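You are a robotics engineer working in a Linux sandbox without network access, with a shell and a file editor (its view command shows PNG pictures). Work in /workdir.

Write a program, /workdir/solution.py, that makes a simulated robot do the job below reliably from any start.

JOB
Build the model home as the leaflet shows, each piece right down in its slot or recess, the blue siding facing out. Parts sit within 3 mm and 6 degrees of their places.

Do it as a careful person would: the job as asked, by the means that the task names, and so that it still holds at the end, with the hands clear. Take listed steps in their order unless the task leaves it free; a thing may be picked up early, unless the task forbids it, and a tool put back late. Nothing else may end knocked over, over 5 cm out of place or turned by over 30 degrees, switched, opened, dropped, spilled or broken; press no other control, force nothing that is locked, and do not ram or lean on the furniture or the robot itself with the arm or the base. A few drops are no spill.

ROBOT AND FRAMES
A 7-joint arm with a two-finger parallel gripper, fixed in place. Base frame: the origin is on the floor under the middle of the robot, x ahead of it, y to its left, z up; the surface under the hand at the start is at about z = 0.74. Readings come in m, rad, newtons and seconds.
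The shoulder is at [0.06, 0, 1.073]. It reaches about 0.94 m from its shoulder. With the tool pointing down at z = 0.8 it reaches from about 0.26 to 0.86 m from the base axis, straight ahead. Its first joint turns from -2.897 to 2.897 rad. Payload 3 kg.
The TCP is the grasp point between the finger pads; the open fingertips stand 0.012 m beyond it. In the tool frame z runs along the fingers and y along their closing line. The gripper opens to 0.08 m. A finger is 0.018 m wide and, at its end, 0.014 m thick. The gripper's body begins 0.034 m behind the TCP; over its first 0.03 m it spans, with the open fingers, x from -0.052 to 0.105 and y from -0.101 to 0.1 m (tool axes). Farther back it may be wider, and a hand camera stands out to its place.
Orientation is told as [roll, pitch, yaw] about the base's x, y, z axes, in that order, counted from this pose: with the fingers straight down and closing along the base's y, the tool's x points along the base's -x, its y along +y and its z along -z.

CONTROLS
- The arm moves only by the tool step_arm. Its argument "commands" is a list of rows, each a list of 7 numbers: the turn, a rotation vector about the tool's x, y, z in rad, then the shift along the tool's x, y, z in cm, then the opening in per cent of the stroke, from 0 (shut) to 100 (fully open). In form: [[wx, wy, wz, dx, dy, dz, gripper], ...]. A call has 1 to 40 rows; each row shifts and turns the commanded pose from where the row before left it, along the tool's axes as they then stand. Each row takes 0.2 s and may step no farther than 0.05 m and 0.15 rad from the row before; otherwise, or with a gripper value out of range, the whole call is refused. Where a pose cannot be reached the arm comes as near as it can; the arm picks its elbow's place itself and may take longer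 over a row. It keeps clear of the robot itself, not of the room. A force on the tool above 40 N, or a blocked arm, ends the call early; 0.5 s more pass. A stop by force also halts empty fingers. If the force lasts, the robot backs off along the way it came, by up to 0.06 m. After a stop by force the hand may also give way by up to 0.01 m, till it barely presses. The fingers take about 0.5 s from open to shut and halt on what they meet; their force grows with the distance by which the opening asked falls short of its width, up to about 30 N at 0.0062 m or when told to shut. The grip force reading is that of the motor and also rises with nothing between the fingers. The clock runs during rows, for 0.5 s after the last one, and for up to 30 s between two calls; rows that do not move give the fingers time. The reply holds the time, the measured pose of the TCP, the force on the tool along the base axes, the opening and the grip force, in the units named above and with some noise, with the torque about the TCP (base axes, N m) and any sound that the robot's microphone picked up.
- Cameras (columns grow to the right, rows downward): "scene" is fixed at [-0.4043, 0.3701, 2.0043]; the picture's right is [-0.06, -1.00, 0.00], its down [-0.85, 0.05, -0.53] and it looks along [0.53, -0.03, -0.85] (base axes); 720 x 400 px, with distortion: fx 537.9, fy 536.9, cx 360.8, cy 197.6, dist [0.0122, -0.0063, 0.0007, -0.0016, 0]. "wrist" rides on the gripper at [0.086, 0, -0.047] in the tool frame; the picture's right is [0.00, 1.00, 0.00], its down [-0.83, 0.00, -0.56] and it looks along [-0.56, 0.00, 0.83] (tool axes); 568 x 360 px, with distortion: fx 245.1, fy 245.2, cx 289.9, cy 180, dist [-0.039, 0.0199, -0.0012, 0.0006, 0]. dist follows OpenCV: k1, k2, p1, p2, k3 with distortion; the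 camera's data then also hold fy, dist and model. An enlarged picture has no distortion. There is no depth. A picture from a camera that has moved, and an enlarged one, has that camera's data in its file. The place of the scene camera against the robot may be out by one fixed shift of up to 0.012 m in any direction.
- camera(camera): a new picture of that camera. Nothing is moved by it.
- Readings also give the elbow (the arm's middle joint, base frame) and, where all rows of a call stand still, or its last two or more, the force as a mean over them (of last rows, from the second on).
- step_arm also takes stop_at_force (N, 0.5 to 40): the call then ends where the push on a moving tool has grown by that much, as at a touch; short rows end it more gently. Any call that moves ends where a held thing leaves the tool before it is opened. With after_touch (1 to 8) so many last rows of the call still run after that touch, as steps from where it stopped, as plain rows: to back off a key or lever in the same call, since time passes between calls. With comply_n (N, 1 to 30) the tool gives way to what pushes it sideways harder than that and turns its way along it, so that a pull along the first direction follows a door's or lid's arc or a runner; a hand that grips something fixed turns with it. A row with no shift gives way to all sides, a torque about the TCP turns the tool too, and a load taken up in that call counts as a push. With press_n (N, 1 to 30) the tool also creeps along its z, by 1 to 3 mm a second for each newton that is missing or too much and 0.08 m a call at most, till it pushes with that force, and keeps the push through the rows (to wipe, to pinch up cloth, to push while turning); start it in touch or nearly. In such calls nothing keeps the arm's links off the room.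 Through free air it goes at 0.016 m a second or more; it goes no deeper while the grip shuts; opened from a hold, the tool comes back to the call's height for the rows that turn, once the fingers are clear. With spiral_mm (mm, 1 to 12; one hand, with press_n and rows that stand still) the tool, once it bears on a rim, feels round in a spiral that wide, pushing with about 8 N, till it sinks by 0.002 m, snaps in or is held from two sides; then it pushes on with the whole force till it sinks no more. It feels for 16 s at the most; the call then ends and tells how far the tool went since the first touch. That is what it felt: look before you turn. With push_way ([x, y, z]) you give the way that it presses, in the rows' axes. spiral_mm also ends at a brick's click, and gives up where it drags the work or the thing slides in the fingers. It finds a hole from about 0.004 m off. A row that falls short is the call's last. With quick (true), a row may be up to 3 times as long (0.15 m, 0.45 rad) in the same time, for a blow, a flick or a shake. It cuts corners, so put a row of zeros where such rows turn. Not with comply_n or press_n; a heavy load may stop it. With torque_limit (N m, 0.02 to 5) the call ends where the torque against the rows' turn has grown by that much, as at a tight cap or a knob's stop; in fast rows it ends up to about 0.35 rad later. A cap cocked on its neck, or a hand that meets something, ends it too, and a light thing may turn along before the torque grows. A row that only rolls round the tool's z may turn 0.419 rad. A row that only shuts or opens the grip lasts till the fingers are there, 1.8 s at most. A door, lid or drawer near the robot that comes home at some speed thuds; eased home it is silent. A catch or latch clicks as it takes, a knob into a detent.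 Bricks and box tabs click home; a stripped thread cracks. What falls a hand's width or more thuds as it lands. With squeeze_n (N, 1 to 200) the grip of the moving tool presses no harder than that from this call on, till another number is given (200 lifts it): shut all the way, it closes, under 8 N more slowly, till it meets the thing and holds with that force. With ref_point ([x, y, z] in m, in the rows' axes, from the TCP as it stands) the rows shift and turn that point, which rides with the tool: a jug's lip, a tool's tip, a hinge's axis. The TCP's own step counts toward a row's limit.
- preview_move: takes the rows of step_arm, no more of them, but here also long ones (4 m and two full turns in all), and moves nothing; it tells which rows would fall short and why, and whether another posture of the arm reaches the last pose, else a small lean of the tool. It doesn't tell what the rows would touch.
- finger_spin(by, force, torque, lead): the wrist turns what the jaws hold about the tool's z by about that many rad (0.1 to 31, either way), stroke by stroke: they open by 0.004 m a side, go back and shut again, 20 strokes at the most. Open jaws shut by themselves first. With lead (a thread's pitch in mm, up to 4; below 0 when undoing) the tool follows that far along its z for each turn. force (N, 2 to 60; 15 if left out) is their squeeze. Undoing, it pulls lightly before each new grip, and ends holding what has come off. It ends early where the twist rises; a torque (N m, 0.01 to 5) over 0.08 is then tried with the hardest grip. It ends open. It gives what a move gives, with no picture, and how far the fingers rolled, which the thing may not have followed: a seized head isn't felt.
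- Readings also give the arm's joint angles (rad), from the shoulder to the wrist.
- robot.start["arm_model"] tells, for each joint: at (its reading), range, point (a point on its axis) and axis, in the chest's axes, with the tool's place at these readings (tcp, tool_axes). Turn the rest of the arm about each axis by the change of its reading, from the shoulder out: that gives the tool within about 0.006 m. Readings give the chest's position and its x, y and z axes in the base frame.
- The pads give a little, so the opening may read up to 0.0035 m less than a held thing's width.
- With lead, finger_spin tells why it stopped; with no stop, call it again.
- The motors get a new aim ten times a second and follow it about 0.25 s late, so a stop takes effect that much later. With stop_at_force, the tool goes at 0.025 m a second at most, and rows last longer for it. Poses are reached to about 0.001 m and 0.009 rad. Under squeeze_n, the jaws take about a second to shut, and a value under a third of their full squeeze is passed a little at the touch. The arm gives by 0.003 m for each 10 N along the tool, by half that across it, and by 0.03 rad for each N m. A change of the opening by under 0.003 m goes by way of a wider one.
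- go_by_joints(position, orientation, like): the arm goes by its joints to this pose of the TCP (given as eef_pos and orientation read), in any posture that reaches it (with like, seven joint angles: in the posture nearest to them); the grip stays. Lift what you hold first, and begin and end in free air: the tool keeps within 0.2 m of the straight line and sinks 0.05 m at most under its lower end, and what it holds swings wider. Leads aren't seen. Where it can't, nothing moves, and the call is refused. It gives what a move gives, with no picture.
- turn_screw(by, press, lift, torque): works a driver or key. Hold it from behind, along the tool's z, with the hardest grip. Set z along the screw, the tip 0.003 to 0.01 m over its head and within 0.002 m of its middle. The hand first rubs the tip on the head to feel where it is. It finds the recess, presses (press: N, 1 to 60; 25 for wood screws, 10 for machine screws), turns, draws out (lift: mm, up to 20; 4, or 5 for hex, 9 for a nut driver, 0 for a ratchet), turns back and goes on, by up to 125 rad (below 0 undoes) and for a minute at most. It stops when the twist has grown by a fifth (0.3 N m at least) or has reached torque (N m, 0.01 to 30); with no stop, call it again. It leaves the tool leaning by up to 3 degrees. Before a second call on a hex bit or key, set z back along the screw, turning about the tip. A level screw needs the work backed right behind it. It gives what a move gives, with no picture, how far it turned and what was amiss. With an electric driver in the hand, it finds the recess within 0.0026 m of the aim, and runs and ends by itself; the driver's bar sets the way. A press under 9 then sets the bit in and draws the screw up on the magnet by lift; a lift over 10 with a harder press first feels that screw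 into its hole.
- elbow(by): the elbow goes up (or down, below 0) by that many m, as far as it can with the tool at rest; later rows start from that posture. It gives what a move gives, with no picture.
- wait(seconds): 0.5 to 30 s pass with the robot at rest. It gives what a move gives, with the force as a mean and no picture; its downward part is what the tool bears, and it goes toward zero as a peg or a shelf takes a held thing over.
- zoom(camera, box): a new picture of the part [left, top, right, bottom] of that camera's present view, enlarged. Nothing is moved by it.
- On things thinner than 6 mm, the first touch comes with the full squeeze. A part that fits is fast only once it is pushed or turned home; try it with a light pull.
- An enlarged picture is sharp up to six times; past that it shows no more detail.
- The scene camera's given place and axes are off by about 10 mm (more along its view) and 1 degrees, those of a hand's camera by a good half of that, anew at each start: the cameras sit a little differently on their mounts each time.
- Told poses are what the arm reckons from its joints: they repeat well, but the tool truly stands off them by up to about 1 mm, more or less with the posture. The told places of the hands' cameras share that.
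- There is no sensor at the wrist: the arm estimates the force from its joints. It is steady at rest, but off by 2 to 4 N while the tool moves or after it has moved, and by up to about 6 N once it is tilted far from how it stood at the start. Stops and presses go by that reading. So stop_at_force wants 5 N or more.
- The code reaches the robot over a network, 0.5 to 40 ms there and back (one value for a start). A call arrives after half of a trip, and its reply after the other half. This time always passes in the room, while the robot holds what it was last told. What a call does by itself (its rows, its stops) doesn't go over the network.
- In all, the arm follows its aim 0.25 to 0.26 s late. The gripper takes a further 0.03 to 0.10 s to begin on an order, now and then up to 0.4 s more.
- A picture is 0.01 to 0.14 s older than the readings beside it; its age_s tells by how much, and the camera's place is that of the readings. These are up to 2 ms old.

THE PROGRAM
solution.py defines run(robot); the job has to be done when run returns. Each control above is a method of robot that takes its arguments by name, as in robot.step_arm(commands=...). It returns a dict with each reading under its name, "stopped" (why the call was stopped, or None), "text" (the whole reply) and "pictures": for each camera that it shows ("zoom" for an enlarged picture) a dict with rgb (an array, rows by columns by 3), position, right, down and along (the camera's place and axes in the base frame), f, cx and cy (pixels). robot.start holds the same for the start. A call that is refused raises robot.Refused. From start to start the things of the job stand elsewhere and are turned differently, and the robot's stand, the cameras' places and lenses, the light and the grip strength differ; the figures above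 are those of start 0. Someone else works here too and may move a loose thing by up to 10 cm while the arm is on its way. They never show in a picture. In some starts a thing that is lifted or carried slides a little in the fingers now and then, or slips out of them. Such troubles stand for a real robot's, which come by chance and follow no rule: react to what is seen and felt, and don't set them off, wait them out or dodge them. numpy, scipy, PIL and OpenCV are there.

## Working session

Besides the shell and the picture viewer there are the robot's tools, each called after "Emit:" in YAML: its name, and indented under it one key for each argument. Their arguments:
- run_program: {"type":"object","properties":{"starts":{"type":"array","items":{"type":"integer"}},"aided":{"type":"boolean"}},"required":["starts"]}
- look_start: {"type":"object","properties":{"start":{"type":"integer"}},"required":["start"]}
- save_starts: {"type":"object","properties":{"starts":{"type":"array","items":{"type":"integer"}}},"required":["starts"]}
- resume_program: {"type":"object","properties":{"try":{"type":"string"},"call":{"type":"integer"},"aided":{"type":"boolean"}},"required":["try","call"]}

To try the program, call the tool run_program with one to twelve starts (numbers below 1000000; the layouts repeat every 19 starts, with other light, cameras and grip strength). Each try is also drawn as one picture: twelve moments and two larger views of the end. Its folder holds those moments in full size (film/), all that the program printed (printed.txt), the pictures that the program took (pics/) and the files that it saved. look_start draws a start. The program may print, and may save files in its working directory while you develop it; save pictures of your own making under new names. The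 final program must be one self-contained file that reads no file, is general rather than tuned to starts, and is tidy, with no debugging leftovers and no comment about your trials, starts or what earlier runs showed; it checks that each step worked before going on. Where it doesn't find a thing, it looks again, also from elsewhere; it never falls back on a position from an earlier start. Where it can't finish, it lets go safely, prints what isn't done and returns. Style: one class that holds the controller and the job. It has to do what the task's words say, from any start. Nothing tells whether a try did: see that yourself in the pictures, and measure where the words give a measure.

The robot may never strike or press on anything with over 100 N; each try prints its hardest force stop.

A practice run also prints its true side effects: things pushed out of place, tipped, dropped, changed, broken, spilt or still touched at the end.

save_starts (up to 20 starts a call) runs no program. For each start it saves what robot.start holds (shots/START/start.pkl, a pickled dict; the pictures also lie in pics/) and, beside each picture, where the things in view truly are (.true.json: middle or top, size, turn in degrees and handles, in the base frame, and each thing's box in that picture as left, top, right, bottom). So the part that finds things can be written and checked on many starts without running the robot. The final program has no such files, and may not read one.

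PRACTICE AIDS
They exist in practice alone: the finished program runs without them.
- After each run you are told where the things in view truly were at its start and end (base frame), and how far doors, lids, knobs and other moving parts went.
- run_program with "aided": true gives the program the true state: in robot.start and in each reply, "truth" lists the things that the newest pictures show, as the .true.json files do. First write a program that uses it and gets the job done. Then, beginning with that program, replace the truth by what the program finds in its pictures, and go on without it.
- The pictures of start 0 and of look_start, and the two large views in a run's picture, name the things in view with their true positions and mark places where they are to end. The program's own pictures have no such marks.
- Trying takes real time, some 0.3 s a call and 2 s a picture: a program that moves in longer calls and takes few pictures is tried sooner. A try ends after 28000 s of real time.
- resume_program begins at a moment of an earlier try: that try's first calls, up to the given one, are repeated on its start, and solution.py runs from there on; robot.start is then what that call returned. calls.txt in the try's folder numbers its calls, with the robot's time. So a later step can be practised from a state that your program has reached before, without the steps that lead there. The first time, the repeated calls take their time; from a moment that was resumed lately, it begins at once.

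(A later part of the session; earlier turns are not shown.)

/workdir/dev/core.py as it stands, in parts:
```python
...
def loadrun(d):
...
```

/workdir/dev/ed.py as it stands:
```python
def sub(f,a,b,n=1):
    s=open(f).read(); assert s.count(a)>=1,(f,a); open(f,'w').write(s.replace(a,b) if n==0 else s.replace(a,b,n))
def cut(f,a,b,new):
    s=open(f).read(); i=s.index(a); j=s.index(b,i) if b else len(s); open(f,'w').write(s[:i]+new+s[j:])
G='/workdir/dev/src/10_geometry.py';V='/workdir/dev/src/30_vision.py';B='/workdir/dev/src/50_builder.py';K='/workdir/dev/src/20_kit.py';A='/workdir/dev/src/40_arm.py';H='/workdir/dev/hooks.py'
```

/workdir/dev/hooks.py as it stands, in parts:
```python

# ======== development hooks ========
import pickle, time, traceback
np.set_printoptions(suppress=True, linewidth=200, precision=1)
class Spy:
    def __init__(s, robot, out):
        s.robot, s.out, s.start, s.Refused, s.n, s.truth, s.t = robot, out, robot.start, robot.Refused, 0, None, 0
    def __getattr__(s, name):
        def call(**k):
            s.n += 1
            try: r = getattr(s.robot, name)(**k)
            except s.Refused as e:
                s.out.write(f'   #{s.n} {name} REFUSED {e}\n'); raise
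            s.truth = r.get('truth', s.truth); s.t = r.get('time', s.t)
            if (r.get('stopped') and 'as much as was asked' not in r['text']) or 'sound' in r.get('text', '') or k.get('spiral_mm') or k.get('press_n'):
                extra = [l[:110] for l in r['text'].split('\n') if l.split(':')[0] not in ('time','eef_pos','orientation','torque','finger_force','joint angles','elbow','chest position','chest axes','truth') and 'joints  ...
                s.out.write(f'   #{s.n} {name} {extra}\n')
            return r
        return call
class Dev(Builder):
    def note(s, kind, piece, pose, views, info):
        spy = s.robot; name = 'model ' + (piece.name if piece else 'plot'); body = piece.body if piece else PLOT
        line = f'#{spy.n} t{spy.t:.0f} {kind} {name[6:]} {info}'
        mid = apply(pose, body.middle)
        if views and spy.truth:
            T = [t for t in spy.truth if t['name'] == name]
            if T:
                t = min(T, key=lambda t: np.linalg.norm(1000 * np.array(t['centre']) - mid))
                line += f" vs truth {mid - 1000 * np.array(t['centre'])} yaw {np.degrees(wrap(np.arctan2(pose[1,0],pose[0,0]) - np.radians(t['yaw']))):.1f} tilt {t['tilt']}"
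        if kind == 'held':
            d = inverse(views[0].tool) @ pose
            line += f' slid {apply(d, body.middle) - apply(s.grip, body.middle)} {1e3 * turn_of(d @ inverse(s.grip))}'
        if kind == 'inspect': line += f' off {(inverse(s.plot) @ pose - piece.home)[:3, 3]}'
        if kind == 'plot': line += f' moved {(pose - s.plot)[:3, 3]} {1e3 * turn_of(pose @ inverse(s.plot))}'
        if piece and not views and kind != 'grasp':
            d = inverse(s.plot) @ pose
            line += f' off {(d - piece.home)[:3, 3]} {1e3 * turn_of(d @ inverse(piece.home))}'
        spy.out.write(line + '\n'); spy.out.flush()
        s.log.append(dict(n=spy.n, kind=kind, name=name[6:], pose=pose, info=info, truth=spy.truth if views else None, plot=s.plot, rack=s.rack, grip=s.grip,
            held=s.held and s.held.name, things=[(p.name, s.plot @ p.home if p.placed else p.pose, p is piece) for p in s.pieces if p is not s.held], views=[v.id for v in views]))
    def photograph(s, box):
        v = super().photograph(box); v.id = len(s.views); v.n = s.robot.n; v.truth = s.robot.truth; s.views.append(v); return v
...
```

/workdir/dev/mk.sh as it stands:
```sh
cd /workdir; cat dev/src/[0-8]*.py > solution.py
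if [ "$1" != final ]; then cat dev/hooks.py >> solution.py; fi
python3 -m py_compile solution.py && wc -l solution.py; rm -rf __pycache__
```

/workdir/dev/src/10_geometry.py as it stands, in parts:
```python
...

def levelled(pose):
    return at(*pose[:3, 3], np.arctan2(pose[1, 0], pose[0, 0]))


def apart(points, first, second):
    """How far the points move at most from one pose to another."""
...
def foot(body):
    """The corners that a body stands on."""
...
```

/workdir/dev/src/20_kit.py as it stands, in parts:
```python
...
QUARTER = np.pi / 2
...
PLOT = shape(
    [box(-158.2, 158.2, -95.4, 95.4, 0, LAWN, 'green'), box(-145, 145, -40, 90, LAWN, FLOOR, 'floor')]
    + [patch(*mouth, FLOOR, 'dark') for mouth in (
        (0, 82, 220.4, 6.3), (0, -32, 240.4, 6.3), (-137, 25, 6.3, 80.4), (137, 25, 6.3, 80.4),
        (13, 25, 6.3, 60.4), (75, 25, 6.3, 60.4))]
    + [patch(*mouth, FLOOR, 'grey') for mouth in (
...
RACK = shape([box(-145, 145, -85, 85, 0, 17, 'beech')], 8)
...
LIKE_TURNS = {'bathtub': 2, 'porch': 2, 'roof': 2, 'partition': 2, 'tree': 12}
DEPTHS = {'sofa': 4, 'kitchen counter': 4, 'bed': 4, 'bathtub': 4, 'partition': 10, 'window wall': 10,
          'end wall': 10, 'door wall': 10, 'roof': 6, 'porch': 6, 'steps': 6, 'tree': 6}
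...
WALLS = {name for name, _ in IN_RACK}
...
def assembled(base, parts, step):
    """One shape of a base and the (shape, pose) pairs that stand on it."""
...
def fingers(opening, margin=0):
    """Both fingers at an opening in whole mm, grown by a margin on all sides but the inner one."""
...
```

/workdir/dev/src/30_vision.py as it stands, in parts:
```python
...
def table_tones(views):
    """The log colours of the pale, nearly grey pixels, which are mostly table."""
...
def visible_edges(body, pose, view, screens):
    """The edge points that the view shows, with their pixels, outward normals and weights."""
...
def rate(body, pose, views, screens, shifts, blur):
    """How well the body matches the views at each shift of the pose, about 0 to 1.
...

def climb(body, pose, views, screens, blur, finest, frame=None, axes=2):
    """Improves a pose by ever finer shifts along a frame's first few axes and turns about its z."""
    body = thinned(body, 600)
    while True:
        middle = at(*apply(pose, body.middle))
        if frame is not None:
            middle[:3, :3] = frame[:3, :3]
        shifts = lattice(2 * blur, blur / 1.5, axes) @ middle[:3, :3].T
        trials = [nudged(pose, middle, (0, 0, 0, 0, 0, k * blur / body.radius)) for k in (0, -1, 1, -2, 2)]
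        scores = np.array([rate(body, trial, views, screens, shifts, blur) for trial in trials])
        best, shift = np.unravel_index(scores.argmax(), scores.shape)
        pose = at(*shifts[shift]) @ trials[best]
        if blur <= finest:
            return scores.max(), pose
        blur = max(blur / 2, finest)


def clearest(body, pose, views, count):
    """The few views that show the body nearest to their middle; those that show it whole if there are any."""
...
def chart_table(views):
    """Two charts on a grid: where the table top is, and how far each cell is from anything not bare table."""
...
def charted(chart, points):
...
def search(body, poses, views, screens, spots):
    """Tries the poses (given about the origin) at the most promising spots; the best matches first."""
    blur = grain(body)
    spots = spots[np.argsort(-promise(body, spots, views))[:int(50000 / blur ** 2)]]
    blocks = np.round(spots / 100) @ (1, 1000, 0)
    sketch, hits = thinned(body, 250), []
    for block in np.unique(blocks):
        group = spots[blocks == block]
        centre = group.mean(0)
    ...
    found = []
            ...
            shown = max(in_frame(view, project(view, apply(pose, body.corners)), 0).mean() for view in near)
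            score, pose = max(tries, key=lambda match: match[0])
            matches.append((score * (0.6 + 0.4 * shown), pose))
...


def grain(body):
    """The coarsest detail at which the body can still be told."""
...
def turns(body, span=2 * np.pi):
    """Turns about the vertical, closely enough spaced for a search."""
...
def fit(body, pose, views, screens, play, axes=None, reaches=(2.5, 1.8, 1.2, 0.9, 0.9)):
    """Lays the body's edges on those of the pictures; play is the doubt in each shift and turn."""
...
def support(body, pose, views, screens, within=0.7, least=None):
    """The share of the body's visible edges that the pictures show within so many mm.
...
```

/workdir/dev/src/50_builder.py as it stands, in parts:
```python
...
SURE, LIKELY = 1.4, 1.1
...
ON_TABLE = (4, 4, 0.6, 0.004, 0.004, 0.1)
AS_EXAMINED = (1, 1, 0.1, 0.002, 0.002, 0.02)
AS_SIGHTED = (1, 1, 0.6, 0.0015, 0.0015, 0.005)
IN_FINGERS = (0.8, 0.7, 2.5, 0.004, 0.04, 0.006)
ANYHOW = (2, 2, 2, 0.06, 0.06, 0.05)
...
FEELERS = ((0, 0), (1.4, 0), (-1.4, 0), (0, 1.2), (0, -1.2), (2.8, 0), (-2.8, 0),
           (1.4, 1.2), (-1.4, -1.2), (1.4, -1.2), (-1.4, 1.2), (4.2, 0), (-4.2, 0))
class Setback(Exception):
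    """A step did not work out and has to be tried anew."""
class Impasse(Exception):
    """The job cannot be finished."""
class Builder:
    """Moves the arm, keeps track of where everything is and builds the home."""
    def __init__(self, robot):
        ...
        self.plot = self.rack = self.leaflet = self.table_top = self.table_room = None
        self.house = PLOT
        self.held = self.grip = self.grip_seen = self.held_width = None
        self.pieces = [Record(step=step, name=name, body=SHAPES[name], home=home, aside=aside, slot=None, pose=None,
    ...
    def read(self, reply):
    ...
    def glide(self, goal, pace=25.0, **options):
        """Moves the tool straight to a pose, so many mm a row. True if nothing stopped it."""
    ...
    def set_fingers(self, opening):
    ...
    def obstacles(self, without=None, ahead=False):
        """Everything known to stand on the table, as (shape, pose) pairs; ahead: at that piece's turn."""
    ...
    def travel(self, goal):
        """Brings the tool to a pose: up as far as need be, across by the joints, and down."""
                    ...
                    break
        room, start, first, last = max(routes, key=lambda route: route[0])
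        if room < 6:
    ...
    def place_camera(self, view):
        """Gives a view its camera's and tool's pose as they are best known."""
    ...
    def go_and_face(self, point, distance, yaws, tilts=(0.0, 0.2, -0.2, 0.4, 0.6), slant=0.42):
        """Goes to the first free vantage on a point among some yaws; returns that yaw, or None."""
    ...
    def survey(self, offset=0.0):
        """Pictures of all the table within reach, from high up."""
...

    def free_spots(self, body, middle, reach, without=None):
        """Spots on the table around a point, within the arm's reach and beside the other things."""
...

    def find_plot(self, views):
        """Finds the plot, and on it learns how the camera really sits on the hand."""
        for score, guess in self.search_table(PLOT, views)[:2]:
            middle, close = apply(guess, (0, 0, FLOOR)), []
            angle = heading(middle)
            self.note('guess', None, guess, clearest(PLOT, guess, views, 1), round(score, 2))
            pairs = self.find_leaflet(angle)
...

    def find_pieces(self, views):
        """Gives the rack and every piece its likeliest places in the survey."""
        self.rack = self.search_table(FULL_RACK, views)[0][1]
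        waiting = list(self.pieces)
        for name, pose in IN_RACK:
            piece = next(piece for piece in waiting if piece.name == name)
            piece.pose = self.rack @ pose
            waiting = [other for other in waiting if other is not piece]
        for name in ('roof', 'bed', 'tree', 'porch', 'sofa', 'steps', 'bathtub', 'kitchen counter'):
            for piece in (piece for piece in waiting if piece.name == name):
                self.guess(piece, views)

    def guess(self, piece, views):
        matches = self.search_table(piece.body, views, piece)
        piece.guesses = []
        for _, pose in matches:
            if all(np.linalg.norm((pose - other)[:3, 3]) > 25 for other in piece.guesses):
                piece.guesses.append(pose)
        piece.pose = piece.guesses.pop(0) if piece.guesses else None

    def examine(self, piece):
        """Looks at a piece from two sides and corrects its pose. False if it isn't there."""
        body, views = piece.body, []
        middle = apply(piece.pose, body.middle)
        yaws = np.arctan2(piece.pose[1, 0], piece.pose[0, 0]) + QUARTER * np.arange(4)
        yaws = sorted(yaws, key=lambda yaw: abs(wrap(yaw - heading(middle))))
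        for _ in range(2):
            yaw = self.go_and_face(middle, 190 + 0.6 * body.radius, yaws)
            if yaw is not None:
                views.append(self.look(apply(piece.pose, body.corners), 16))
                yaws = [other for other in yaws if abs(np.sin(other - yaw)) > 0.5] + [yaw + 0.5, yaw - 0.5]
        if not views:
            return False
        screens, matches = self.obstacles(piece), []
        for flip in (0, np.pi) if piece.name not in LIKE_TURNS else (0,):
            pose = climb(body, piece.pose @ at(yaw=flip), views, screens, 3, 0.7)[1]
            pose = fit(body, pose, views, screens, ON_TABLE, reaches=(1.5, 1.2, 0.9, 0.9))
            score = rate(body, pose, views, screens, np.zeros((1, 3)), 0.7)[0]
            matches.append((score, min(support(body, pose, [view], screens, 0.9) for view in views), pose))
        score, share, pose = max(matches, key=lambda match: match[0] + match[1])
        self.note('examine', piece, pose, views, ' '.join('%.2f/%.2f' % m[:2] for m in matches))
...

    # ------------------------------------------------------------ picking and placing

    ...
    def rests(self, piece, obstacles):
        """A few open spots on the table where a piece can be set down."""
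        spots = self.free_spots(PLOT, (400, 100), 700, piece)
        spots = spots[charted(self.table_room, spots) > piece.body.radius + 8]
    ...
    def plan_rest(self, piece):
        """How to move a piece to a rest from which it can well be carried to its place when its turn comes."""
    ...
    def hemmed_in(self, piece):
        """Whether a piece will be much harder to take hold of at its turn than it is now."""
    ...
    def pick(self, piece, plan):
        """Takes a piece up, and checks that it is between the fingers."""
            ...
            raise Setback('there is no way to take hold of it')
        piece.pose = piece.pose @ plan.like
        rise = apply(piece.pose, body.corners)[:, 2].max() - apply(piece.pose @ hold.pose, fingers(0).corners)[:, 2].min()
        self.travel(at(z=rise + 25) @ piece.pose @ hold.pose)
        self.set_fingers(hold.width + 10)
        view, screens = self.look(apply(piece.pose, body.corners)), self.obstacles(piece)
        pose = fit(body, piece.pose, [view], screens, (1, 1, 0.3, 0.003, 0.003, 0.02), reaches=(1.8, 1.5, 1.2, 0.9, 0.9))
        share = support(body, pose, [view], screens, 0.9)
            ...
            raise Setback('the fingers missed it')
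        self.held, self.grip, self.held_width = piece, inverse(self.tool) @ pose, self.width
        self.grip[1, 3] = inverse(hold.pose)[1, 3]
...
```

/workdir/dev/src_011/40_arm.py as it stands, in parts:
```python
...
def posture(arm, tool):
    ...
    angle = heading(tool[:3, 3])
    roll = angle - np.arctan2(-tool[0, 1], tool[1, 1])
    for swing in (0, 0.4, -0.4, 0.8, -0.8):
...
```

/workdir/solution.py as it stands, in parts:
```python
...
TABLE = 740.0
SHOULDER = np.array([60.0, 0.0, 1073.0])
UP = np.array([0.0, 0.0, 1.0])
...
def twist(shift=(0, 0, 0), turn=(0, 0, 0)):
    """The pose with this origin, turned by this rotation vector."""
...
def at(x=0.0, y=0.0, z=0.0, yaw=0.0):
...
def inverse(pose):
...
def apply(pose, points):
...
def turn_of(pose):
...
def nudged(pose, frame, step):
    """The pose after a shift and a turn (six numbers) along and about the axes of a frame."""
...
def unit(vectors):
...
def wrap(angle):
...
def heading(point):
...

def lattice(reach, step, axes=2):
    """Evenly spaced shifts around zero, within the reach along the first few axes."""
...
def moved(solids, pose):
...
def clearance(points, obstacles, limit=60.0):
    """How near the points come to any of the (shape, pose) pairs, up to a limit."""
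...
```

```bash
cd /workdir; python3 - <<'EOF'
exec(open('dev/ed.py').read())
sub(G,'''def levelled(''','''def step_to(pose, goal, frame):
    """The shift and turn in a frame that nudge a pose to a goal."""
    change = inverse(frame) @ goal @ inverse(pose) @ frame
    return np.r_[change[:3, 3], turn_of(change)]


def levelled(''')
sub(B,"self.held = self.grip = self.grip_seen = self.held_width = None","self.held = self.grip = self.skew = self.held_width = None")
cut(B,"    def free_spots(","    def find_plot(",'''    def free_spots(self, others, spacing, middle=(400, 100), reach=900):
        """Spots on the table around a point, within the arm's reach and beside the other things."""
        spots = np.array([*middle[:2], TABLE]) + lattice(reach, spacing)
        spots = spots[charted(self.table_top, spots) & (np.linalg.norm((spots - SHOULDER)[:, :2], axis=1) < 980)]
        for other, pose in others:
            local = apply(inverse(pose), spots)[:, :2]
            spots = spots[~((local > other.low[:2] - 5) & (local < other.high[:2] + 5)).all(1)]
        return spots

    def search_table(self, body, views, others, *area, like_turns=1):
        """The distinct poses in which the views may show a body standing beside the others, the likeliest first."""
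        spots = self.free_spots(others, 1.5 * grain(body), *area)
        fixtures, poses = [thing for thing in others if thing[0] is PLOT or thing[0] is RACK], []
        for score, pose in search(body, turns(body, 2 * np.pi / like_turns), views, [], spots):
            distinct = all(np.linalg.norm((pose - other)[:3, 3]) > 25 for other in poses)
            if score > 0.3 and distinct and clearance(apply(pose, body.hull), fixtures) > -2:
                poses.append(pose)
        return poses

    def look_around(self, pose, body):
        """A picture from high up of a body and of all the places to which it may have been moved."""
        middle, reach = apply(pose, body.middle), 110 + body.radius
        self.go_and_face(middle, 380, heading(middle) + np.array([0, 0.8, -0.8]))
        return self.look(middle + lattice(reach, reach), 0)

''')
sub(B,"for score, guess in self.search_table(PLOT, views)[:2]:","for guess in self.search_table(PLOT, views, [])[:2]:")
sub(B,"clearest(PLOT, guess, views, 1), round(score, 2))","clearest(PLOT, guess, views, 1), '')")
cut(B,"    def find_pieces(","    # ------------------------------------------------------------ picking",'''    def find_pieces(self, views):
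        """Gives the rack and every piece its likeliest places in the survey."""
        for rack in self.search_rack(views)[:1]:
            self.put_rack(rack)
        for name in ('roof', 'bed', 'tree', 'porch', 'sofa', 'steps', 'bathtub', 'kitchen counter'):
            for piece in (piece for piece in self.pieces if piece.name == name):
                piece.pose, *piece.guesses = self.search_piece(piece, views)[:3] or [None]

    def search_rack(self, views, *area):
        body = assembled(RACK, [(piece.body, piece.slot) for piece in self.pieces if piece.slot is not None], 8)
        poses = self.search_table(body, views, [(PLOT, self.plot)], *area)[:2]
        return [pose @ at(yaw=flip) for pose in poses for flip in (0, np.pi)]

    def put_rack(self, rack):
        self.rack = rack
        for piece in self.pieces:
            if piece.slot is not None:
                piece.pose = rack @ piece.slot

    def search_piece(self, piece, views, *area):
        return self.search_table(piece.body, views, self.obstacles(piece), *area, like_turns=LIKE_TURNS.get(piece.name, 1))

    def sightings(self, piece, views, *area):
        """The poses in which the views may show a piece; a wall is looked for in its rack first."""
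        for rack in self.search_rack(views, *area)[:3] if piece.slot is not None else ():
            self.put_rack(rack)
            yield piece.pose
        yield from self.search_piece(piece, views, *area)[:3]

    def likely_poses(self, piece):
        """Where a piece may be: where it was, near there, at its other places in the survey, or anywhere."""
        last = piece.pose
        if last is not None:
            yield last
            body, pose = (piece.body, last) if piece.slot is None else (RACK, self.rack)
            yield from self.sightings(piece, [self.look_around(pose, body)], pose[:3, 3], 130)
        yield from piece.guesses
        yield from self.sightings(piece, self.survey(0.26))

    def sides(self, body, pose, views):
        """Adds close pictures of a body until it has been seen from two sides."""
        middle = apply(pose, body.middle)
        yaws = np.arctan2(pose[1, 0], pose[0, 0]) + QUARTER * np.arange(4)
        yaws = sorted(yaws, key=lambda yaw: abs(wrap(yaw - heading(middle))))
        for _ in range(2 - len(views)):
            if views:
                taken = yaw_of_hand(views[0].tool)
                yaws = [yaw for yaw in yaws if abs(np.sin(yaw - taken)) > 0.6] + [taken + 0.5, taken - 0.5]
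            if self.go_and_face(middle, 190 + 0.6 * body.radius, yaws) is not None:
                views.append(self.look(apply(pose, body.corners), 16))
        return views

    def examine(self, piece, guess):
        """How well two close pictures show a piece near a guessed pose, and its pose in them."""
        body, screens, matches = piece.body, self.obstacles(piece), [(0, guess)]
        views = self.sides(body, guess, [])
        for flip in (0, np.pi)[:(piece.name not in LIKE_TURNS) + 1] if views else ():
            pose = climb(body, guess @ at(yaw=flip), views, screens, 3, 0.7)[1]
            pose = fit(body, pose, views, screens, ON_TABLE, reaches=(1.5, 1.2, 0.9, 0.9))
            score = rate(body, pose, views, screens, np.zeros((1, 3)), 0.7)[0]
            matches.append((score + min(support(body, pose, [view], screens, 0.9) for view in views), pose))
        best = max(matches, key=lambda match: match[0])
        self.note('examine', piece, best[1], views, ' '.join('%.2f' % m[0] for m in matches[1:]))
        return best

    def note(self, *what):
        pass

    def locate(self, piece):
        """Makes sure of where a piece is, going through its likely poses until one is beyond doubt."""
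        best, tried = (0, None), []
        for guess in self.likely_poses(piece):
            if all(apart(piece.body.corners, guess, other) > 5 for other in tried):
                merit, pose = self.examine(piece, guess)
                tried.append(pose)
                best = max(best, (merit, pose), key=lambda match: match[0])
                if merit > SURE:
                    break
        if best[0] < LIKELY:
            raise Impasse(f'the {piece.name} was not found')
        piece.pose = best[1]

    def sight_plot(self):
        """Corrects the plot's pose from a picture; False if that shows the plot to be elsewhere."""
        view, start = self.look(apply(self.plot, self.house.corners), 0), levelled(self.plot)
        screens = [(piece.body, view.tool @ self.grip if piece is self.held else piece.pose)
                   for piece in self.pieces if not piece.placed and piece.pose is not None]
        if visible_edges(self.house, start, view, screens).weights.sum() < 25:
            return True
        for _ in range(2):
            pose = fit(self.house, start, [view], screens, AS_SIGHTED, reaches=(1.8, 1.2, 0.9, 0.9))
            share = support(self.house, pose, [view], screens, least=25)
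            self.note('plot', None, pose, [view], round(share, 2))
            if share > 0.6:
                self.plot = pose
                return True
            start = climb(self.house, start, [view], screens, 3, 0.75)[1]
        return False

    def find_plot_again(self):
        """Finds the plot after it has been moved."""
        for look in (lambda: [self.look_around(self.plot, PLOT)], lambda: self.survey(0.26)):
            for self.plot in self.search_table(self.house, look(), [])[:2]:
                middle = apply(self.plot, self.house.middle)
                if self.go_and_face(middle, 300, heading(middle) + np.array([0, 0.8, -0.8])) is not None and self.sight_plot():
                    return
        raise Impasse('the plot was not found again')

    def pads(self):
        """A frame in the tool's, at the held piece's middle: along the finger pads, across them and up the piece."""
        frame = at(*apply(self.grip, self.held.body.middle))
        along = unit(np.cross((0, 1, 0), self.grip[:3, 2]))
        frame[:3, :3] = np.c_[along, (0, 1, 0), np.cross(along, (0, 1, 0))]
        return frame

    def held_offset(self):
        """The shift and turn from where the held piece is thought to be to where it is seen; None if it isn't seen."""
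        body, screens = self.held.body, self.obstacles()
        points = apply(self.grip, body.hull)
        view = self.look(apply(self.tool, points[points[:, 0] < 85]), 9)
        pose, frame = view.tool @ self.grip, view.tool @ self.pads()
        drops = -np.arange(-3, 12, 0.5)[:, None] * UP
        lower = at(*drops[rate(body, pose, [view], screens, drops, 0.7).argmax()]) @ pose
        askew = climb(body, lower, [view], screens, 2.5, 0.6, frame @ twist(turn=(QUARTER, 0, 0)))[1]
        matches = []
        for start, doubt in ((pose, 0), (lower, 0.08), (askew, 0.15)):
            seen = fit(body, start, [view], screens, IN_FINGERS, frame, reaches=(1.8, 1.4, 1.0, 0.7, 0.7))
            matches.append((support(body, seen, [view], screens, 0.5) - doubt, seen))
        merit, seen = max(matches, key=lambda match: match[0])
        self.note('held', self.held, seen, [view], ' '.join('%.2f' % m[0] for m in matches))
        return step_to(pose, seen, frame) if merit > 0.45 else None

    def sight_held(self):
        """Checks that the piece is still held, and follows it if it has slid in the fingers."""
        self.check_grip()
        offset = self.held_offset()
        if offset is not None:
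            offset -= self.skew
            slid = np.hypot(offset[0], offset[2]) > 1.3 or abs(offset[4]) > 0.025
            self.grip = nudged(self.grip, self.pads(), offset * (slid, 1, slid, 0, slid, 1))
            if slid:
                self.note('slid', self.held, self.tool @ self.grip, [], offset * (1, 1, 1, 1e3, 1e3, 1e3))

''')
sub(G,'''def lattice(''','''def yaw_of_hand(tool):
    return np.arctan2(-tool[0, 1], tool[1, 1])


def lattice(''')
sub(A,"angle - np.arctan2(-tool[0, 1], tool[1, 1])","angle - yaw_of_hand(tool)")
sub(B,"spots = self.free_spots(PLOT, (400, 100), 700, piece)","spots = self.free_spots(obstacles, 13)")
sub(B,"[view], screens, (1, 1, 0.3, 0.003, 0.003, 0.02), reaches","[view], screens, AS_EXAMINED, reaches")
sub(B,'''        piece.pose = piece.pose @ plan.like
''','''        piece.pose = piece.pose @ plan.like
        if abs(piece.pose[2, 3] - TABLE) < 3:
            piece.pose[2, 3] = TABLE
''')
cut(B,"        self.held, self.grip, self.held_width = piece,",None,'''        off = inverse(self.tool) @ grasp
        self.held, self.held_width = piece, self.width
        self.grip = twist(off[:3, 3] * (1, 0, 1), turn_of(off) * (0, 1, 0)) @ inverse(hold.pose)
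        offset, most = self.held_offset(), np.array([1.5, 0, 1.5, 0, 0.02, 0])
        self.skew = np.zeros(6) if offset is None else np.clip(offset, -most, most)
        self.glide(at(z=18) @ self.aim, 4)
        self.check_grip()

    def dropped(self):
        return self.width < self.held_width - 2.5

    def check_grip(self):
        if self.dropped():
            raise Setback('it slipped out of the fingers')

    def over(self, place, rise, shift=(0, 0)):
        """The tool pose that has the held piece so high above a place, shifted along and across the pads."""
        tool = at(z=rise) @ place @ inverse(self.grip)
        return at(*(tool @ self.pads())[:3, :2] @ shift) @ tool

    def height_over(self, place):
        """How high the held piece's foot is above a place, at its highest corner."""
        return apply(inverse(place) @ self.tool @ self.grip, foot(self.held.body))[:, 2].max()

    def take_aim(self):
        """Looks at the held piece and at the plot below it."""
        self.sight_held()
        if not self.sight_plot():
            self.plot_lost = True
            raise Setback('the plot has been moved')

    def push_down(self, place, shift, force):
        """Lowers the held piece gently till it bears on something; returns its height over the place."""
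        self.glide(self.over(place, -3.5, shift), 0.7, stop_at_force=force)
        self.note('down', self.held, self.tool @ self.grip, [], '%.1f %s' % (self.height_over(place), bool(self.stopped)))
        self.check_grip()
        return self.height_over(place)

    def try_opening(self, place, depth, shift):
        """Lowers the held piece into a place as far as it will go; returns the height that is left."""
        self.reach(self.over(place, depth + 3, shift), 3)
        self.note('entry', self.held, self.tool @ self.grip, [], shift)
        height = self.push_down(place, shift, 5)
        for _ in range(3):
            before, height = height, self.push_down(place, shift, 8)
            if height > before - 0.7 or height < 0.5:
                break
        return height

    def insert(self, place, depth, take_aim):
        """Brings the held piece right down into a place, feeling about for the opening if it lands on the rim."""
        felt = []
        for shift in FEELERS:
            height = self.try_opening(place(), depth, shift)
            if height > 1.0:
                self.sight_held()
                height = self.height_over(place())
            if height < 1 + 0.2 * depth:
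                return
            felt.append((height, shift))
            lowest, there = min(felt)
            self.glide(at(z=max(depth + 5 - height, 2)) @ self.aim, 3)
            if lowest < 0.7 * depth and max(felt)[0] - lowest > depth - 1:
                if self.try_opening(place(), depth, there) < lowest + 0.7:
                    return
                felt = []
                self.glide(at(z=depth + 3) @ self.aim, 3)
            take_aim()
        raise Setback('it does not go into its place')

    def place(self):
        """Sets the held piece right down in its place, lets go and checks that it sits there."""
        piece = self.held
        depth = DEPTHS[piece.name]
        rise = max(self.house.high[2] - piece.home[2, 3], depth) + 24
        approach = at(*piece.aside) @ piece.home
        self.travel(self.over(self.plot @ approach, rise))
        self.take_aim()
        self.reach(self.over(self.plot @ approach, rise))
        if not self.glide(self.over(self.plot @ approach, depth + 12), 5, stop_at_force=8):
            raise Setback('it met something above its place')
        self.take_aim()
        self.insert(lambda: self.plot @ piece.home, depth, self.take_aim)
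        self.let_go()
        piece.slot = None
        if not self.sits_right(piece):
            raise Setback('it does not sit right')
        piece.placed = True
        self.house = assembled(PLOT, [(other.body, other.home) for other in self.pieces if other.placed], 5)

    def sits_right(self, piece):
        """Whether pictures from two sides show a piece right down in its place; its pose is noted either way."""
        body, home, screens = piece.body, self.plot @ piece.home, self.obstacles(piece)
        views = self.sides(body, home, [self.look(apply(home, body.corners), 16)])
        piece.pose = fit(body, piece.pose, views, screens, ANYHOW)
        share = support(body, piece.pose, views, screens, 0.9)
        height = apply(inverse(home) @ piece.pose, foot(body))[:, 2].max()
        miss = apart(body.middle, piece.pose, home)
        self.note('inspect', piece, piece.pose, views, '%.2f height %.1f miss %.1f' % (share, height, miss))
        return share > 0.45 and height < 1.5 + 0.2 * DEPTHS[piece.name] and miss < 3

    def set_down(self, place):
        """Stands the held piece on the table or back in the rack, and lets go."""
        self.travel(self.over(place, 35))
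        self.sight_held()
        if self.held.slot is None:
            self.try_opening(place, 3, (0, 0))
        else:
            self.insert(lambda: place, 11, self.sight_held)
        self.let_go()

    def let_go(self):
        piece, self.held = self.held, None
        piece.pose = self.tool @ self.grip
        rise = apply(piece.pose, piece.body.corners)[:, 2].max() - apply(self.tool, fingers(0).corners)[:, 2].min()
        self.glide(at(z=min(self.tool[2, 3] - self.aim[2, 3], 4)) @ self.aim)
        self.set_fingers(self.held_width + 8)
        self.glide(at(z=rise + 25) @ self.aim, 8)

    def recover(self):
        """After a setback: notes where a lost piece fell or puts a held one back, and finds a moved plot."""
        piece = self.held
        if piece:
            self.glide(at(z=30) @ self.aim, 6)
            if self.dropped():
                piece.pose, piece.slot, self.held = levelled(self.tool @ self.grip), None, None
                piece.pose[2, 3] = TABLE
            else:
                self.set_down(piece.pose)
        if self.plot_lost:
            self.find_plot_again()
            self.plot_lost = False

    # ------------------------------------------------------------ the job

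    def get_bearings(self):
        """Finds the table, the plot, the leaflet and the pieces."""
        for offset in (0.0, 0.26):
            views = self.survey(offset)
            self.white = np.float32(np.median(table_tones(views), 0))
            self.table_top, self.table_room = chart_table([self.place_camera(view) for view in views])
            if self.find_plot(views):
                self.table_top, self.table_room = chart_table([self.place_camera(view) for view in views])
                return self.find_pieces(views)
        raise Impasse('the plot was not found')

    def move_aside(self, piece):
        """Moves a piece to a rest where it will be easy to take hold of. True once that is done."""
        plan = self.plan_rest(piece)
        if plan.hold:
            self.pick(piece, plan)
            self.set_down(plan.rest)
        return True

    def install(self, piece):
        """Carries a piece to its place, or to a rest on the way there. True once it is in its place."""
        plan = self.plan(piece)
        self.pick(piece, plan)
        if plan.rest is None:
            self.place()
        else:
            self.set_down(plan.rest)
        return piece.placed

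    def persist(self, step, piece):
        """Does a step with a piece, starting over after each setback."""
        for _ in range(6):
            try:
                self.recover()
                self.locate(piece)
                if step(piece):
                    return
            except Setback as setback:
                print(f'{piece.name}: {setback}')
        raise Impasse(f'the {piece.name} could not be put in its place')

    def build(self):
        """Puts all pieces in place in the leaflet's order. What the walls would hem in is moved before they go up."""
        self.get_bearings()
        first_wall = next(piece for piece in self.pieces if piece.name in WALLS)
        for piece in self.pieces:
            for later in self.pieces[piece.step:] if piece is first_wall else ():
                if later.name not in WALLS and later.pose is not None and self.hemmed_in(later):
                    self.persist(self.move_aside, later)
            self.persist(self.install, piece)

    def retire(self):
        """Puts down what is still held, takes the hand clear and says what isn't done."""
        if self.held:
            try:
                self.plot_lost = False
                self.recover()
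            except Setback:
                self.glide(at(z=TABLE - self.aim[2, 3]) @ self.aim, 15, stop_at_force=6)
                self.let_go()
        self.glide(at(z=max(0, TABLE + 260 - self.aim[2, 3])) @ self.aim)
        missing = [piece.name for piece in self.pieces if not piece.placed]
        print('Not in place: ' + ', '.join(missing) if missing else 'The model home is built.')


def run(robot):
    builder = Builder(robot)
    try:
        builder.build()
    except (Impasse, Setback) as trouble:
        print(f'Stopped: {trouble}')
    finally:
        builder.retire()
''')
sub(B,"        self.house = PLOT\n","        self.house, self.plot_lost = PLOT, False\n")
open(H,'w').write('''

# ======== development hooks ========
import pickle, time, traceback, resource
np.set_printoptions(suppress=True, linewidth=200, precision=1)
class Spy:
    def __init__(s, robot, out):
        s.robot, s.out, s.start, s.Refused, s.n, s.truth, s.t = robot, out, robot.start, robot.Refused, 0, None, 0
    def __getattr__(s, name):
        def call(**k):
            s.n += 1
            try: r = getattr(s.robot, name)(**k)
            except s.Refused as e:
                s.out.write(f'   #{s.n} {name} REFUSED {e}\\n'); raise
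            s.truth = r.get('truth', s.truth); s.t = r.get('time', s.t)
            if (r.get('stopped') and 'as much as was asked' not in r['text']) or 'sound' in r.get('text', '') or 'heard' in r.get('text', ''):
                extra = [l[:130] for l in r['text'].split('\\n') if l.split(':')[0] not in ('time','eef_pos','orientation','torque','finger_force','joint angles','elbow','chest position','chest axes','truth') and 'joints allow' not in l]
                s.out.write(f'   #{s.n} {name} {extra}\\n')
            return r
        return call
class Dev(Builder):
    def note(s, kind, piece, pose, views, info):
        spy = s.robot; name = 'model ' + (piece.name if piece else 'plot'); body = piece.body if piece else PLOT
        line = f'#{spy.n} t{spy.t:.0f} {kind} {name[6:]} {info}'
        mid = apply(pose, body.middle)
        if views and spy.truth:
            T = [t for t in spy.truth if t['name'] == name]
            if T:
                t = min(T, key=lambda t: np.linalg.norm(1000 * np.array(t['centre']) - mid))
                line += f" vs truth {mid - 1000 * np.array(t['centre'])} yaw {np.degrees(wrap(np.arctan2(pose[1,0],pose[0,0]) - np.radians(t['yaw']))):.1f} tilt {t['tilt']}"
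        if kind == 'held':
            d = step_to(s.grip, inverse(views[0].tool) @ pose, s.pads()); line += f' by {d[:3]} {(1e3 * d[3:]).round()}'
        if kind == 'inspect': line += f' off {(inverse(s.plot) @ pose - piece.home)[:3, 3]} {(1e3 * turn_of(inverse(s.plot @ piece.home) @ pose)).round()}'
        if kind == 'plot': line += f' moved {(pose - s.plot)[:3, 3]} {(1e3 * turn_of(pose @ inverse(s.plot))).round()}'
        if kind in ('entry', 'down'):
            d = step_to(s.plot @ piece.home, pose, s.tool @ s.pads()); line += f' off {d[:3]} {(1e3 * d[3:]).round()}'
        spy.out.write(line + '\\n'); spy.out.flush()
        s.log.append(dict(n=spy.n, kind=kind, name=name[6:], step=piece and piece.step, pose=pose, info=info, truth=spy.truth if views else None, plot=s.plot, rack=s.rack, grip=s.grip, skew=s.skew, tool=s.tool, aim=s.aim,
            held=s.held and s.held.name, placed=[p.step for p in s.pieces if p.placed], poses=[p.pose for p in s.pieces],
            things=[(p.name, s.plot @ p.home if p.placed else p.pose, p is piece) for p in s.pieces if p is not s.held], views=[v.id for v in views]))
    def photograph(s, box):
        v = super().photograph(box); v.id = len(s.views)
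        s.views.append(Record(id=v.id, n=s.robot.n, truth=s.robot.truth, focal=v.focal, width=v.width, centre=v.centre, reported=v.reported, reading=v.reading,
            png=cv2.imencode('.jpg', v.rgb[..., ::-1], [1, 96, cv2.IMWRITE_JPEG_SAMPLING_FACTOR, cv2.IMWRITE_JPEG_SAMPLING_FACTOR_444])[1]))
        return v
    def dump(s):
        keep = lambda v: {k: x for k, x in vars(s.place_camera(v)).items() if k != 'screens'}
        pickle.dump(dict(log=s.log, views=[keep(v) for v in s.views], mount=s.mount, told_mount=s.told_mount, bias=s.bias, plot=s.plot, white=s.white,
            leaflet=s.leaflet and (vars(s.leaflet[0]), s.leaflet[1]), charts=(s.table_top, s.table_room)), open('log.pkl', 'wb'))
    def persist(s, step, piece):
        try: super().persist(step, piece)
        except Impasse as e:
            print('IMPASSE', e)
            if s.held: s.retire()
        s.dump()
def run(robot):
    out = open('notes.txt', 'w'); spy = Spy(robot, out); b = Dev(spy); b.log, b.views = [], []; t0 = time.time()
    import builtins
    def say(*a): out.write(f'#{spy.n} >>> ' + ' '.join(map(str, a)) + '\\n'); builtins.print(*a)
    globals()['print'] = say
    try: b.build(); b.retire()
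    except Exception: say(traceback.format_exc()[-900:])
    finally:
        out.write(f'real {time.time() - t0:.0f}s cpu {time.process_time():.0f}s rss {resource.getrusage(0).ru_maxrss // 1024} sim {spy.t:.0f}s calls {spy.n} pics {len(b.views)} mount {b.mount[:3, 3]} {1e3 * turn_of(b.mount)}\\n'); out.close()
        b.dump()
''')
EOF
sh dev/mk.sh; grep -n "FULL_RACK\|\.guess(" dev/src/*.py; python3 -m pyflakes solution.py 2>&1 | head
```

```text
1605 solution.py
python3.13: No module named pyflakes
```

```bash
cd /workdir; cat > /tmp/a.py <<'EOF'
exec(open('dev/core.py').read());import time
for r in ('011_start65','011_start60','011_start71','010_start42'):
    L,V=loadrun(r);placed=[];H={}
    out=[]
    for e in L['log']:
        if e['kind']=='inspect':
            placed.append(next(i for i,b in enumerate(BUILD) if b[0]==e['name'] and i not in placed))
        if e['kind']=='plot' and len(placed)>=8:
            k=tuple(placed);t=time.time()
            if k not in H: H[k]=assembled(PLOT,[(SHAPES[BUILD[i][0]],BUILD[i][1]) for i in k],5)
            t1=time.time();h=H[k];v=V[e['views'][0]];sc=[(SHAPES[e['held']],v.tool@e['grip'])]
            st=levelled(e['plot']);n=visible_edges(h,st,v,sc).weights.sum()
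            p=fit(h,st,[v],sc,AS_SIGHTED,reaches=(1.8,1.2,.9,.9));s=support(h,p,[v],sc,least=25)
            T=[t for t in e['truth'] if t['name']=='model plot']
            print(r[-2:],e['n'],e['held'][:5],'n%.0f'%n,e['info'],'%.2f'%s,(p-e['pose'])[:3,3].round(1),(1e3*turn_of(p@inverse(e['pose']))).round(),(apply(p,PLOT.middle)-1000*np.array(T[0]['centre'])).round(1) if T else '','%.1f %.1f'%(t1-t,time.time()-t1))
    del V
EOF
OMP_NUM_THREADS=1 python3 /tmp/a.py | cut -c1-120 | awk 'NR<=22 || /roof|tree|porc/'
```

```text
65 306 end w n587 0.87 0.92 [-0.1 -0.1  0.2] [-3.  5.  0.] [-0.1  0.4 -0.6] 0.1 0.0
65 310 end w n286 0.81 0.82 [-0.1 -0.1  0.2] [-3.  6.  1.] [-0.   0.3 -0.1] 0.0 0.0
65 333 door  n451 0.95 0.88 [-0.   0.1  0.1] [-3.  4.  0.] [-0.6  0.7 -0.7] 0.1 0.0
65 337 door  n209 0.94 0.90 [ 0.   0.3 -0.2] [-2.  5.  1.] [-0.4  0.7 -0.6] 0.0 0.0
65 360 roof n120 0.46 0.93 [-0.1  0.1  0.3] [-1.  5. -3.] [-0.4  0.6 -0.2] 0.2 0.0
65 387 roof n121 0.46 0.93 [-0.1  0.   0.3] [-1.  4. -3.] [-0.4  0.6 -0.2] 0.0 0.0
65 414 roof n120 0.51 0.95 [-0.1  0.   0.4] [-1.  5.  3.] [-0.5  0.4 -0.4] 0.0 0.0
65 441 roof n121 0.34 0.95 [ 0.2 -0.2  0.3] [-1.  4. -3.] [-0.6  0.4 -0.3] 0.0 0.0
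65 470 porch n550 0.87 0.90 [-0.   0.1  0.7] [-2.  4.  0.] [ 0.   0.6 -0.3] 0.0 0.1
65 474 porch n156 0.17 0.93 [-0.2 -0.8  0.7] [-2.  4.  3.] [ 0.2  0.3 -0.2] 0.0 0.0
65 521 steps n736 0.95 0.88 [ 0.1 -0.3 -0. ] [-2.  3. -2.] [-0.1  0.1 -0.5] 0.2 0.1
65 525 steps n203 0.94 0.95 [-0.2 -0.4  0.1] [-3.  3.  1.] [-0.3  0.4 -0. ] 0.0 0.0
65 551 tree n424 0.91 0.96 [-0.5 -0.1 -0.3] [-2.  3.  3.] [0.3 0.9 0. ] 0.2 0.0
65 555 tree n175 0.27 0.97 [-1.7 -1.6 -0.5] [-3.  4. 21.] [0.4 0.8 0.1] 0.0 0.0
65 580 tree n604 0.96 0.96 [-0.   0.1  0.4] [-2.  2.  1.] [-0.   0.5 -0.4] 0.4 0.1
65 584 tree n222 0.95 0.93 [0.  0.  0.2] [-2.  2. -0.] [-0.3  0.5 -0.5] 0.0 0.0
60 323 end w n623 0.93 0.91 [0.1 0.2 0.4] [ 4. -2.  0.] [-0.2 -0.4  0. ] 0.1 0.0
60 327 end w n308 0.86 0.89 [0.1 0.  0.2] [ 3. -3.  2.] [-0.2 -0.3 -0.1] 0.0 0.0
60 351 door  n518 0.89 0.90 [ 0.3 -0.2  0.6] [ 4. -3. -0.] [-0.  -0.3 -0.1] 0.1 0.0
60 355 door  n357 0.74 0.90 [ 0.8 -0.2  1.3] [ 5. -3. -3.] [ 0.2 -0.1 -0.4] 0.0 0.0
60 397 roof n189 0.71 0.68 [ 0.6  1.8 -0.8] [ 5. -3. -9.] [-0.3  0.9 -1.6] 0.2 0.0
60 401 roof n143 0.9 0.81 [-1.1 -1.4  0.1] [ 5. -3. 10.] [-0.9 -0.9 -0.6] 0.0 0.0
60 510 roof n169 0.85 0.92 [ 0.1  0.2 -0.6] [ 5. -3. -1.] [-0.   0.3 -0.5] 0.0 0.0
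60 515 roof n135 0.88 0.92 [-0.1 -0.1  0.5] [ 5. -3.  1.] [-0.1  0.1 -0.1] 0.0 0.0
60 543 porch n540 0.94 0.85 [-0.1 -0.  -0.4] [ 4. -3. -2.] [ 0.2  0.5 -0.6] 0.2 0.0
60 547 porch n203 0.58 0.94 [ 0.3 -0.1  0.4] [ 3. -3.  0.] [-0.1  0.4  0.1] 0.0 0.0
60 627 tree n589 0.73 0.46 [1.2 1.2 0.1] [ 2. -3. -1.] [ 0.8  2.1 -0.3] 0.2 0.0
60 631 tree n253 0.98 0.93 [0.1 0.2 0.9] [ 2. -3. -1.] [0.  0.7 0.4] 0.0 0.0
60 657 tree n841 0.77 0.82 [-0.3 -0.3  0.2] [ 2. -3. -1.] [-0.2  0.6  0.3] 0.4 0.2
60 661 tree n227 0.95 0.93 [-0.1  0.1  0.1] [ 2. -3.  0.] [0.3 0.8 0.1] 0.0 0.1
71 338 roof n44 0.66 0.99 [ 4.1 -4.4  0. ] [-1. -0. -0.] [ 0.7 -0.5  0.1] 0.2 0.0
71 342 roof n44 0.63 0.94 [ 0.5 -0.4 -0.1] [-1. -0. -0.] [-3.8  4.  -0.1] 0.0 0.0
71 399 porch n532 0.9 0.63 [-4.2  5.  -1.2] [-0.  1. -1.] [-4.7  4.1 -0.2] 0.2 0.1
71 403 porch n241 0.94 0.91 [-0.3  0.2  0.4] [-3.  1. -0.] [-0.3 -1.   1. ] 0.0 0.0
71 462 tree n722 0.87 0.88 [ 0.2  0.  -0.2] [-0. -0. -2.] [0.2 0.1 0.9] 0.2 0.1
71 466 tree n231 0.97 0.93 [-0.2 -0.3 -0.2] [-1. -0.  2.] [0.6 0.3 0.7] 0.0 0.0
71 489 tree n622 0.92 0.77 [ 0.6  0.7 -0.2] [-1. -1. -2.] [ 0.3 -0.2  0.6] 0.4 0.1
71 493 tree n74 0.16 0.76 [-3.  -0.1  0.1] [ -1.  -1. -24.] [ 0.1 -0.7  1. ] 0.0 0.0
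```

```bash
cd /workdir; python3 - <<'EOF'
exec(open('dev/ed.py').read())
cut(B,"        for _ in range(2):\n            pose = fit(self.house","    def find_plot_again(",'''        matches = []
        for guess, doubt in ((start, 0), (climb(self.house, start, [view], screens, 3, 0.75)[1], 0.1)):
            pose = fit(self.house, guess, [view], screens, AS_SIGHTED, reaches=(1.8, 1.2, 0.9, 0.9))
            matches.append((support(self.house, pose, [view], screens, least=25) - doubt, pose))
        merit, pose = best_of(matches)
        self.note('plot', None, pose, [view], ' '.join('%.2f' % m[0] for m in matches))
        if merit > 0.55:
            self.plot = pose
        return merit > 0.55

''')
sub(V,"def climb(",'''def best_of(matches):
    return max(matches, key=lambda match: match[0])


def climb(''')
sub(V,"score, pose = max(tries, key=lambda match: match[0])","score, pose = best_of(tries)")
sub(B,"best = max(matches, key=lambda match: match[0])","best = best_of(matches)")
sub(B,"best = max(best, (merit, pose), key=lambda match: match[0])","best = best_of([best, (merit, pose)])")
sub(B,"merit, seen = max(matches, key=lambda match: match[0])","merit, seen = best_of(matches)")
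sub(B,"room, start, first, last = max(routes, key=lambda route: route[0])","room, start, first, last = best_of(routes)")
sub(B,'''        views = self.sides(body, guess, [])
        for flip in (0, np.pi)[:(piece.name not in LIKE_TURNS) + 1] if views else ():''','''        views, flips = self.sides(body, guess, []), [0] if piece.name in LIKE_TURNS else [0, np.pi]
        for flip in flips if views else ():''')
EOF
sh dev/mk.sh; cat > /tmp/names.py <<'EOF'
import ast,builtins,sys
src=open('/workdir/solution.py').read();t=ast.parse(src)
defined=set(dir(builtins))
for n in ast.walk(t):
    if isinstance(n,(ast.FunctionDef,ast.ClassDef)): defined.add(n.name)
    elif isinstance(n,ast.Name) and isinstance(n.ctx,ast.Store): defined.add(n.id)
    elif isinstance(n,ast.arg): defined.add(n.arg)
    elif isinstance(n,ast.alias): defined.add((n.asname or n.name).split('.')[0])
    elif isinstance(n,ast.ExceptHandler) and n.name: defined.add(n.name)
used={n.id for n in ast.walk(t) if isinstance(n,ast.Name) and isinstance(n.ctx,ast.Load)}
print('undefined',used-defined)
att={n.attr for n in ast.walk(t) if isinstance(n,ast.Attribute)}
top=[n.name for n in ast.walk(t) if isinstance(n,ast.FunctionDef)]+[x.id for n in t.body if isinstance(n,ast.Assign) for g in n.targets for x in ast.walk(g) if isinstance(x,ast.Name)]
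print('unused',[n for n in top if n not in used and n not in att and not n.startswith('__')])
B=[n for n in t.body if isinstance(n,ast.ClassDef) and n.name=='Builder'][0]
have={f.name for f in B.body if isinstance(f,ast.FunctionDef)}|{n.attr for n in ast.walk(B) if isinstance(n,ast.Attribute) and isinstance(n.ctx,ast.Store)}
print('no attr',{n.attr for n in ast.walk(B) if isinstance(n,ast.Attribute) and isinstance(n.value,ast.Name) and n.value.id=='self'}-have)
EOF
cp /tmp/names.py dev/names.py; python3 dev/names.py
```

```text
1609 solution.py
undefined set()
unused ['run', 'run']
no attr set()
```

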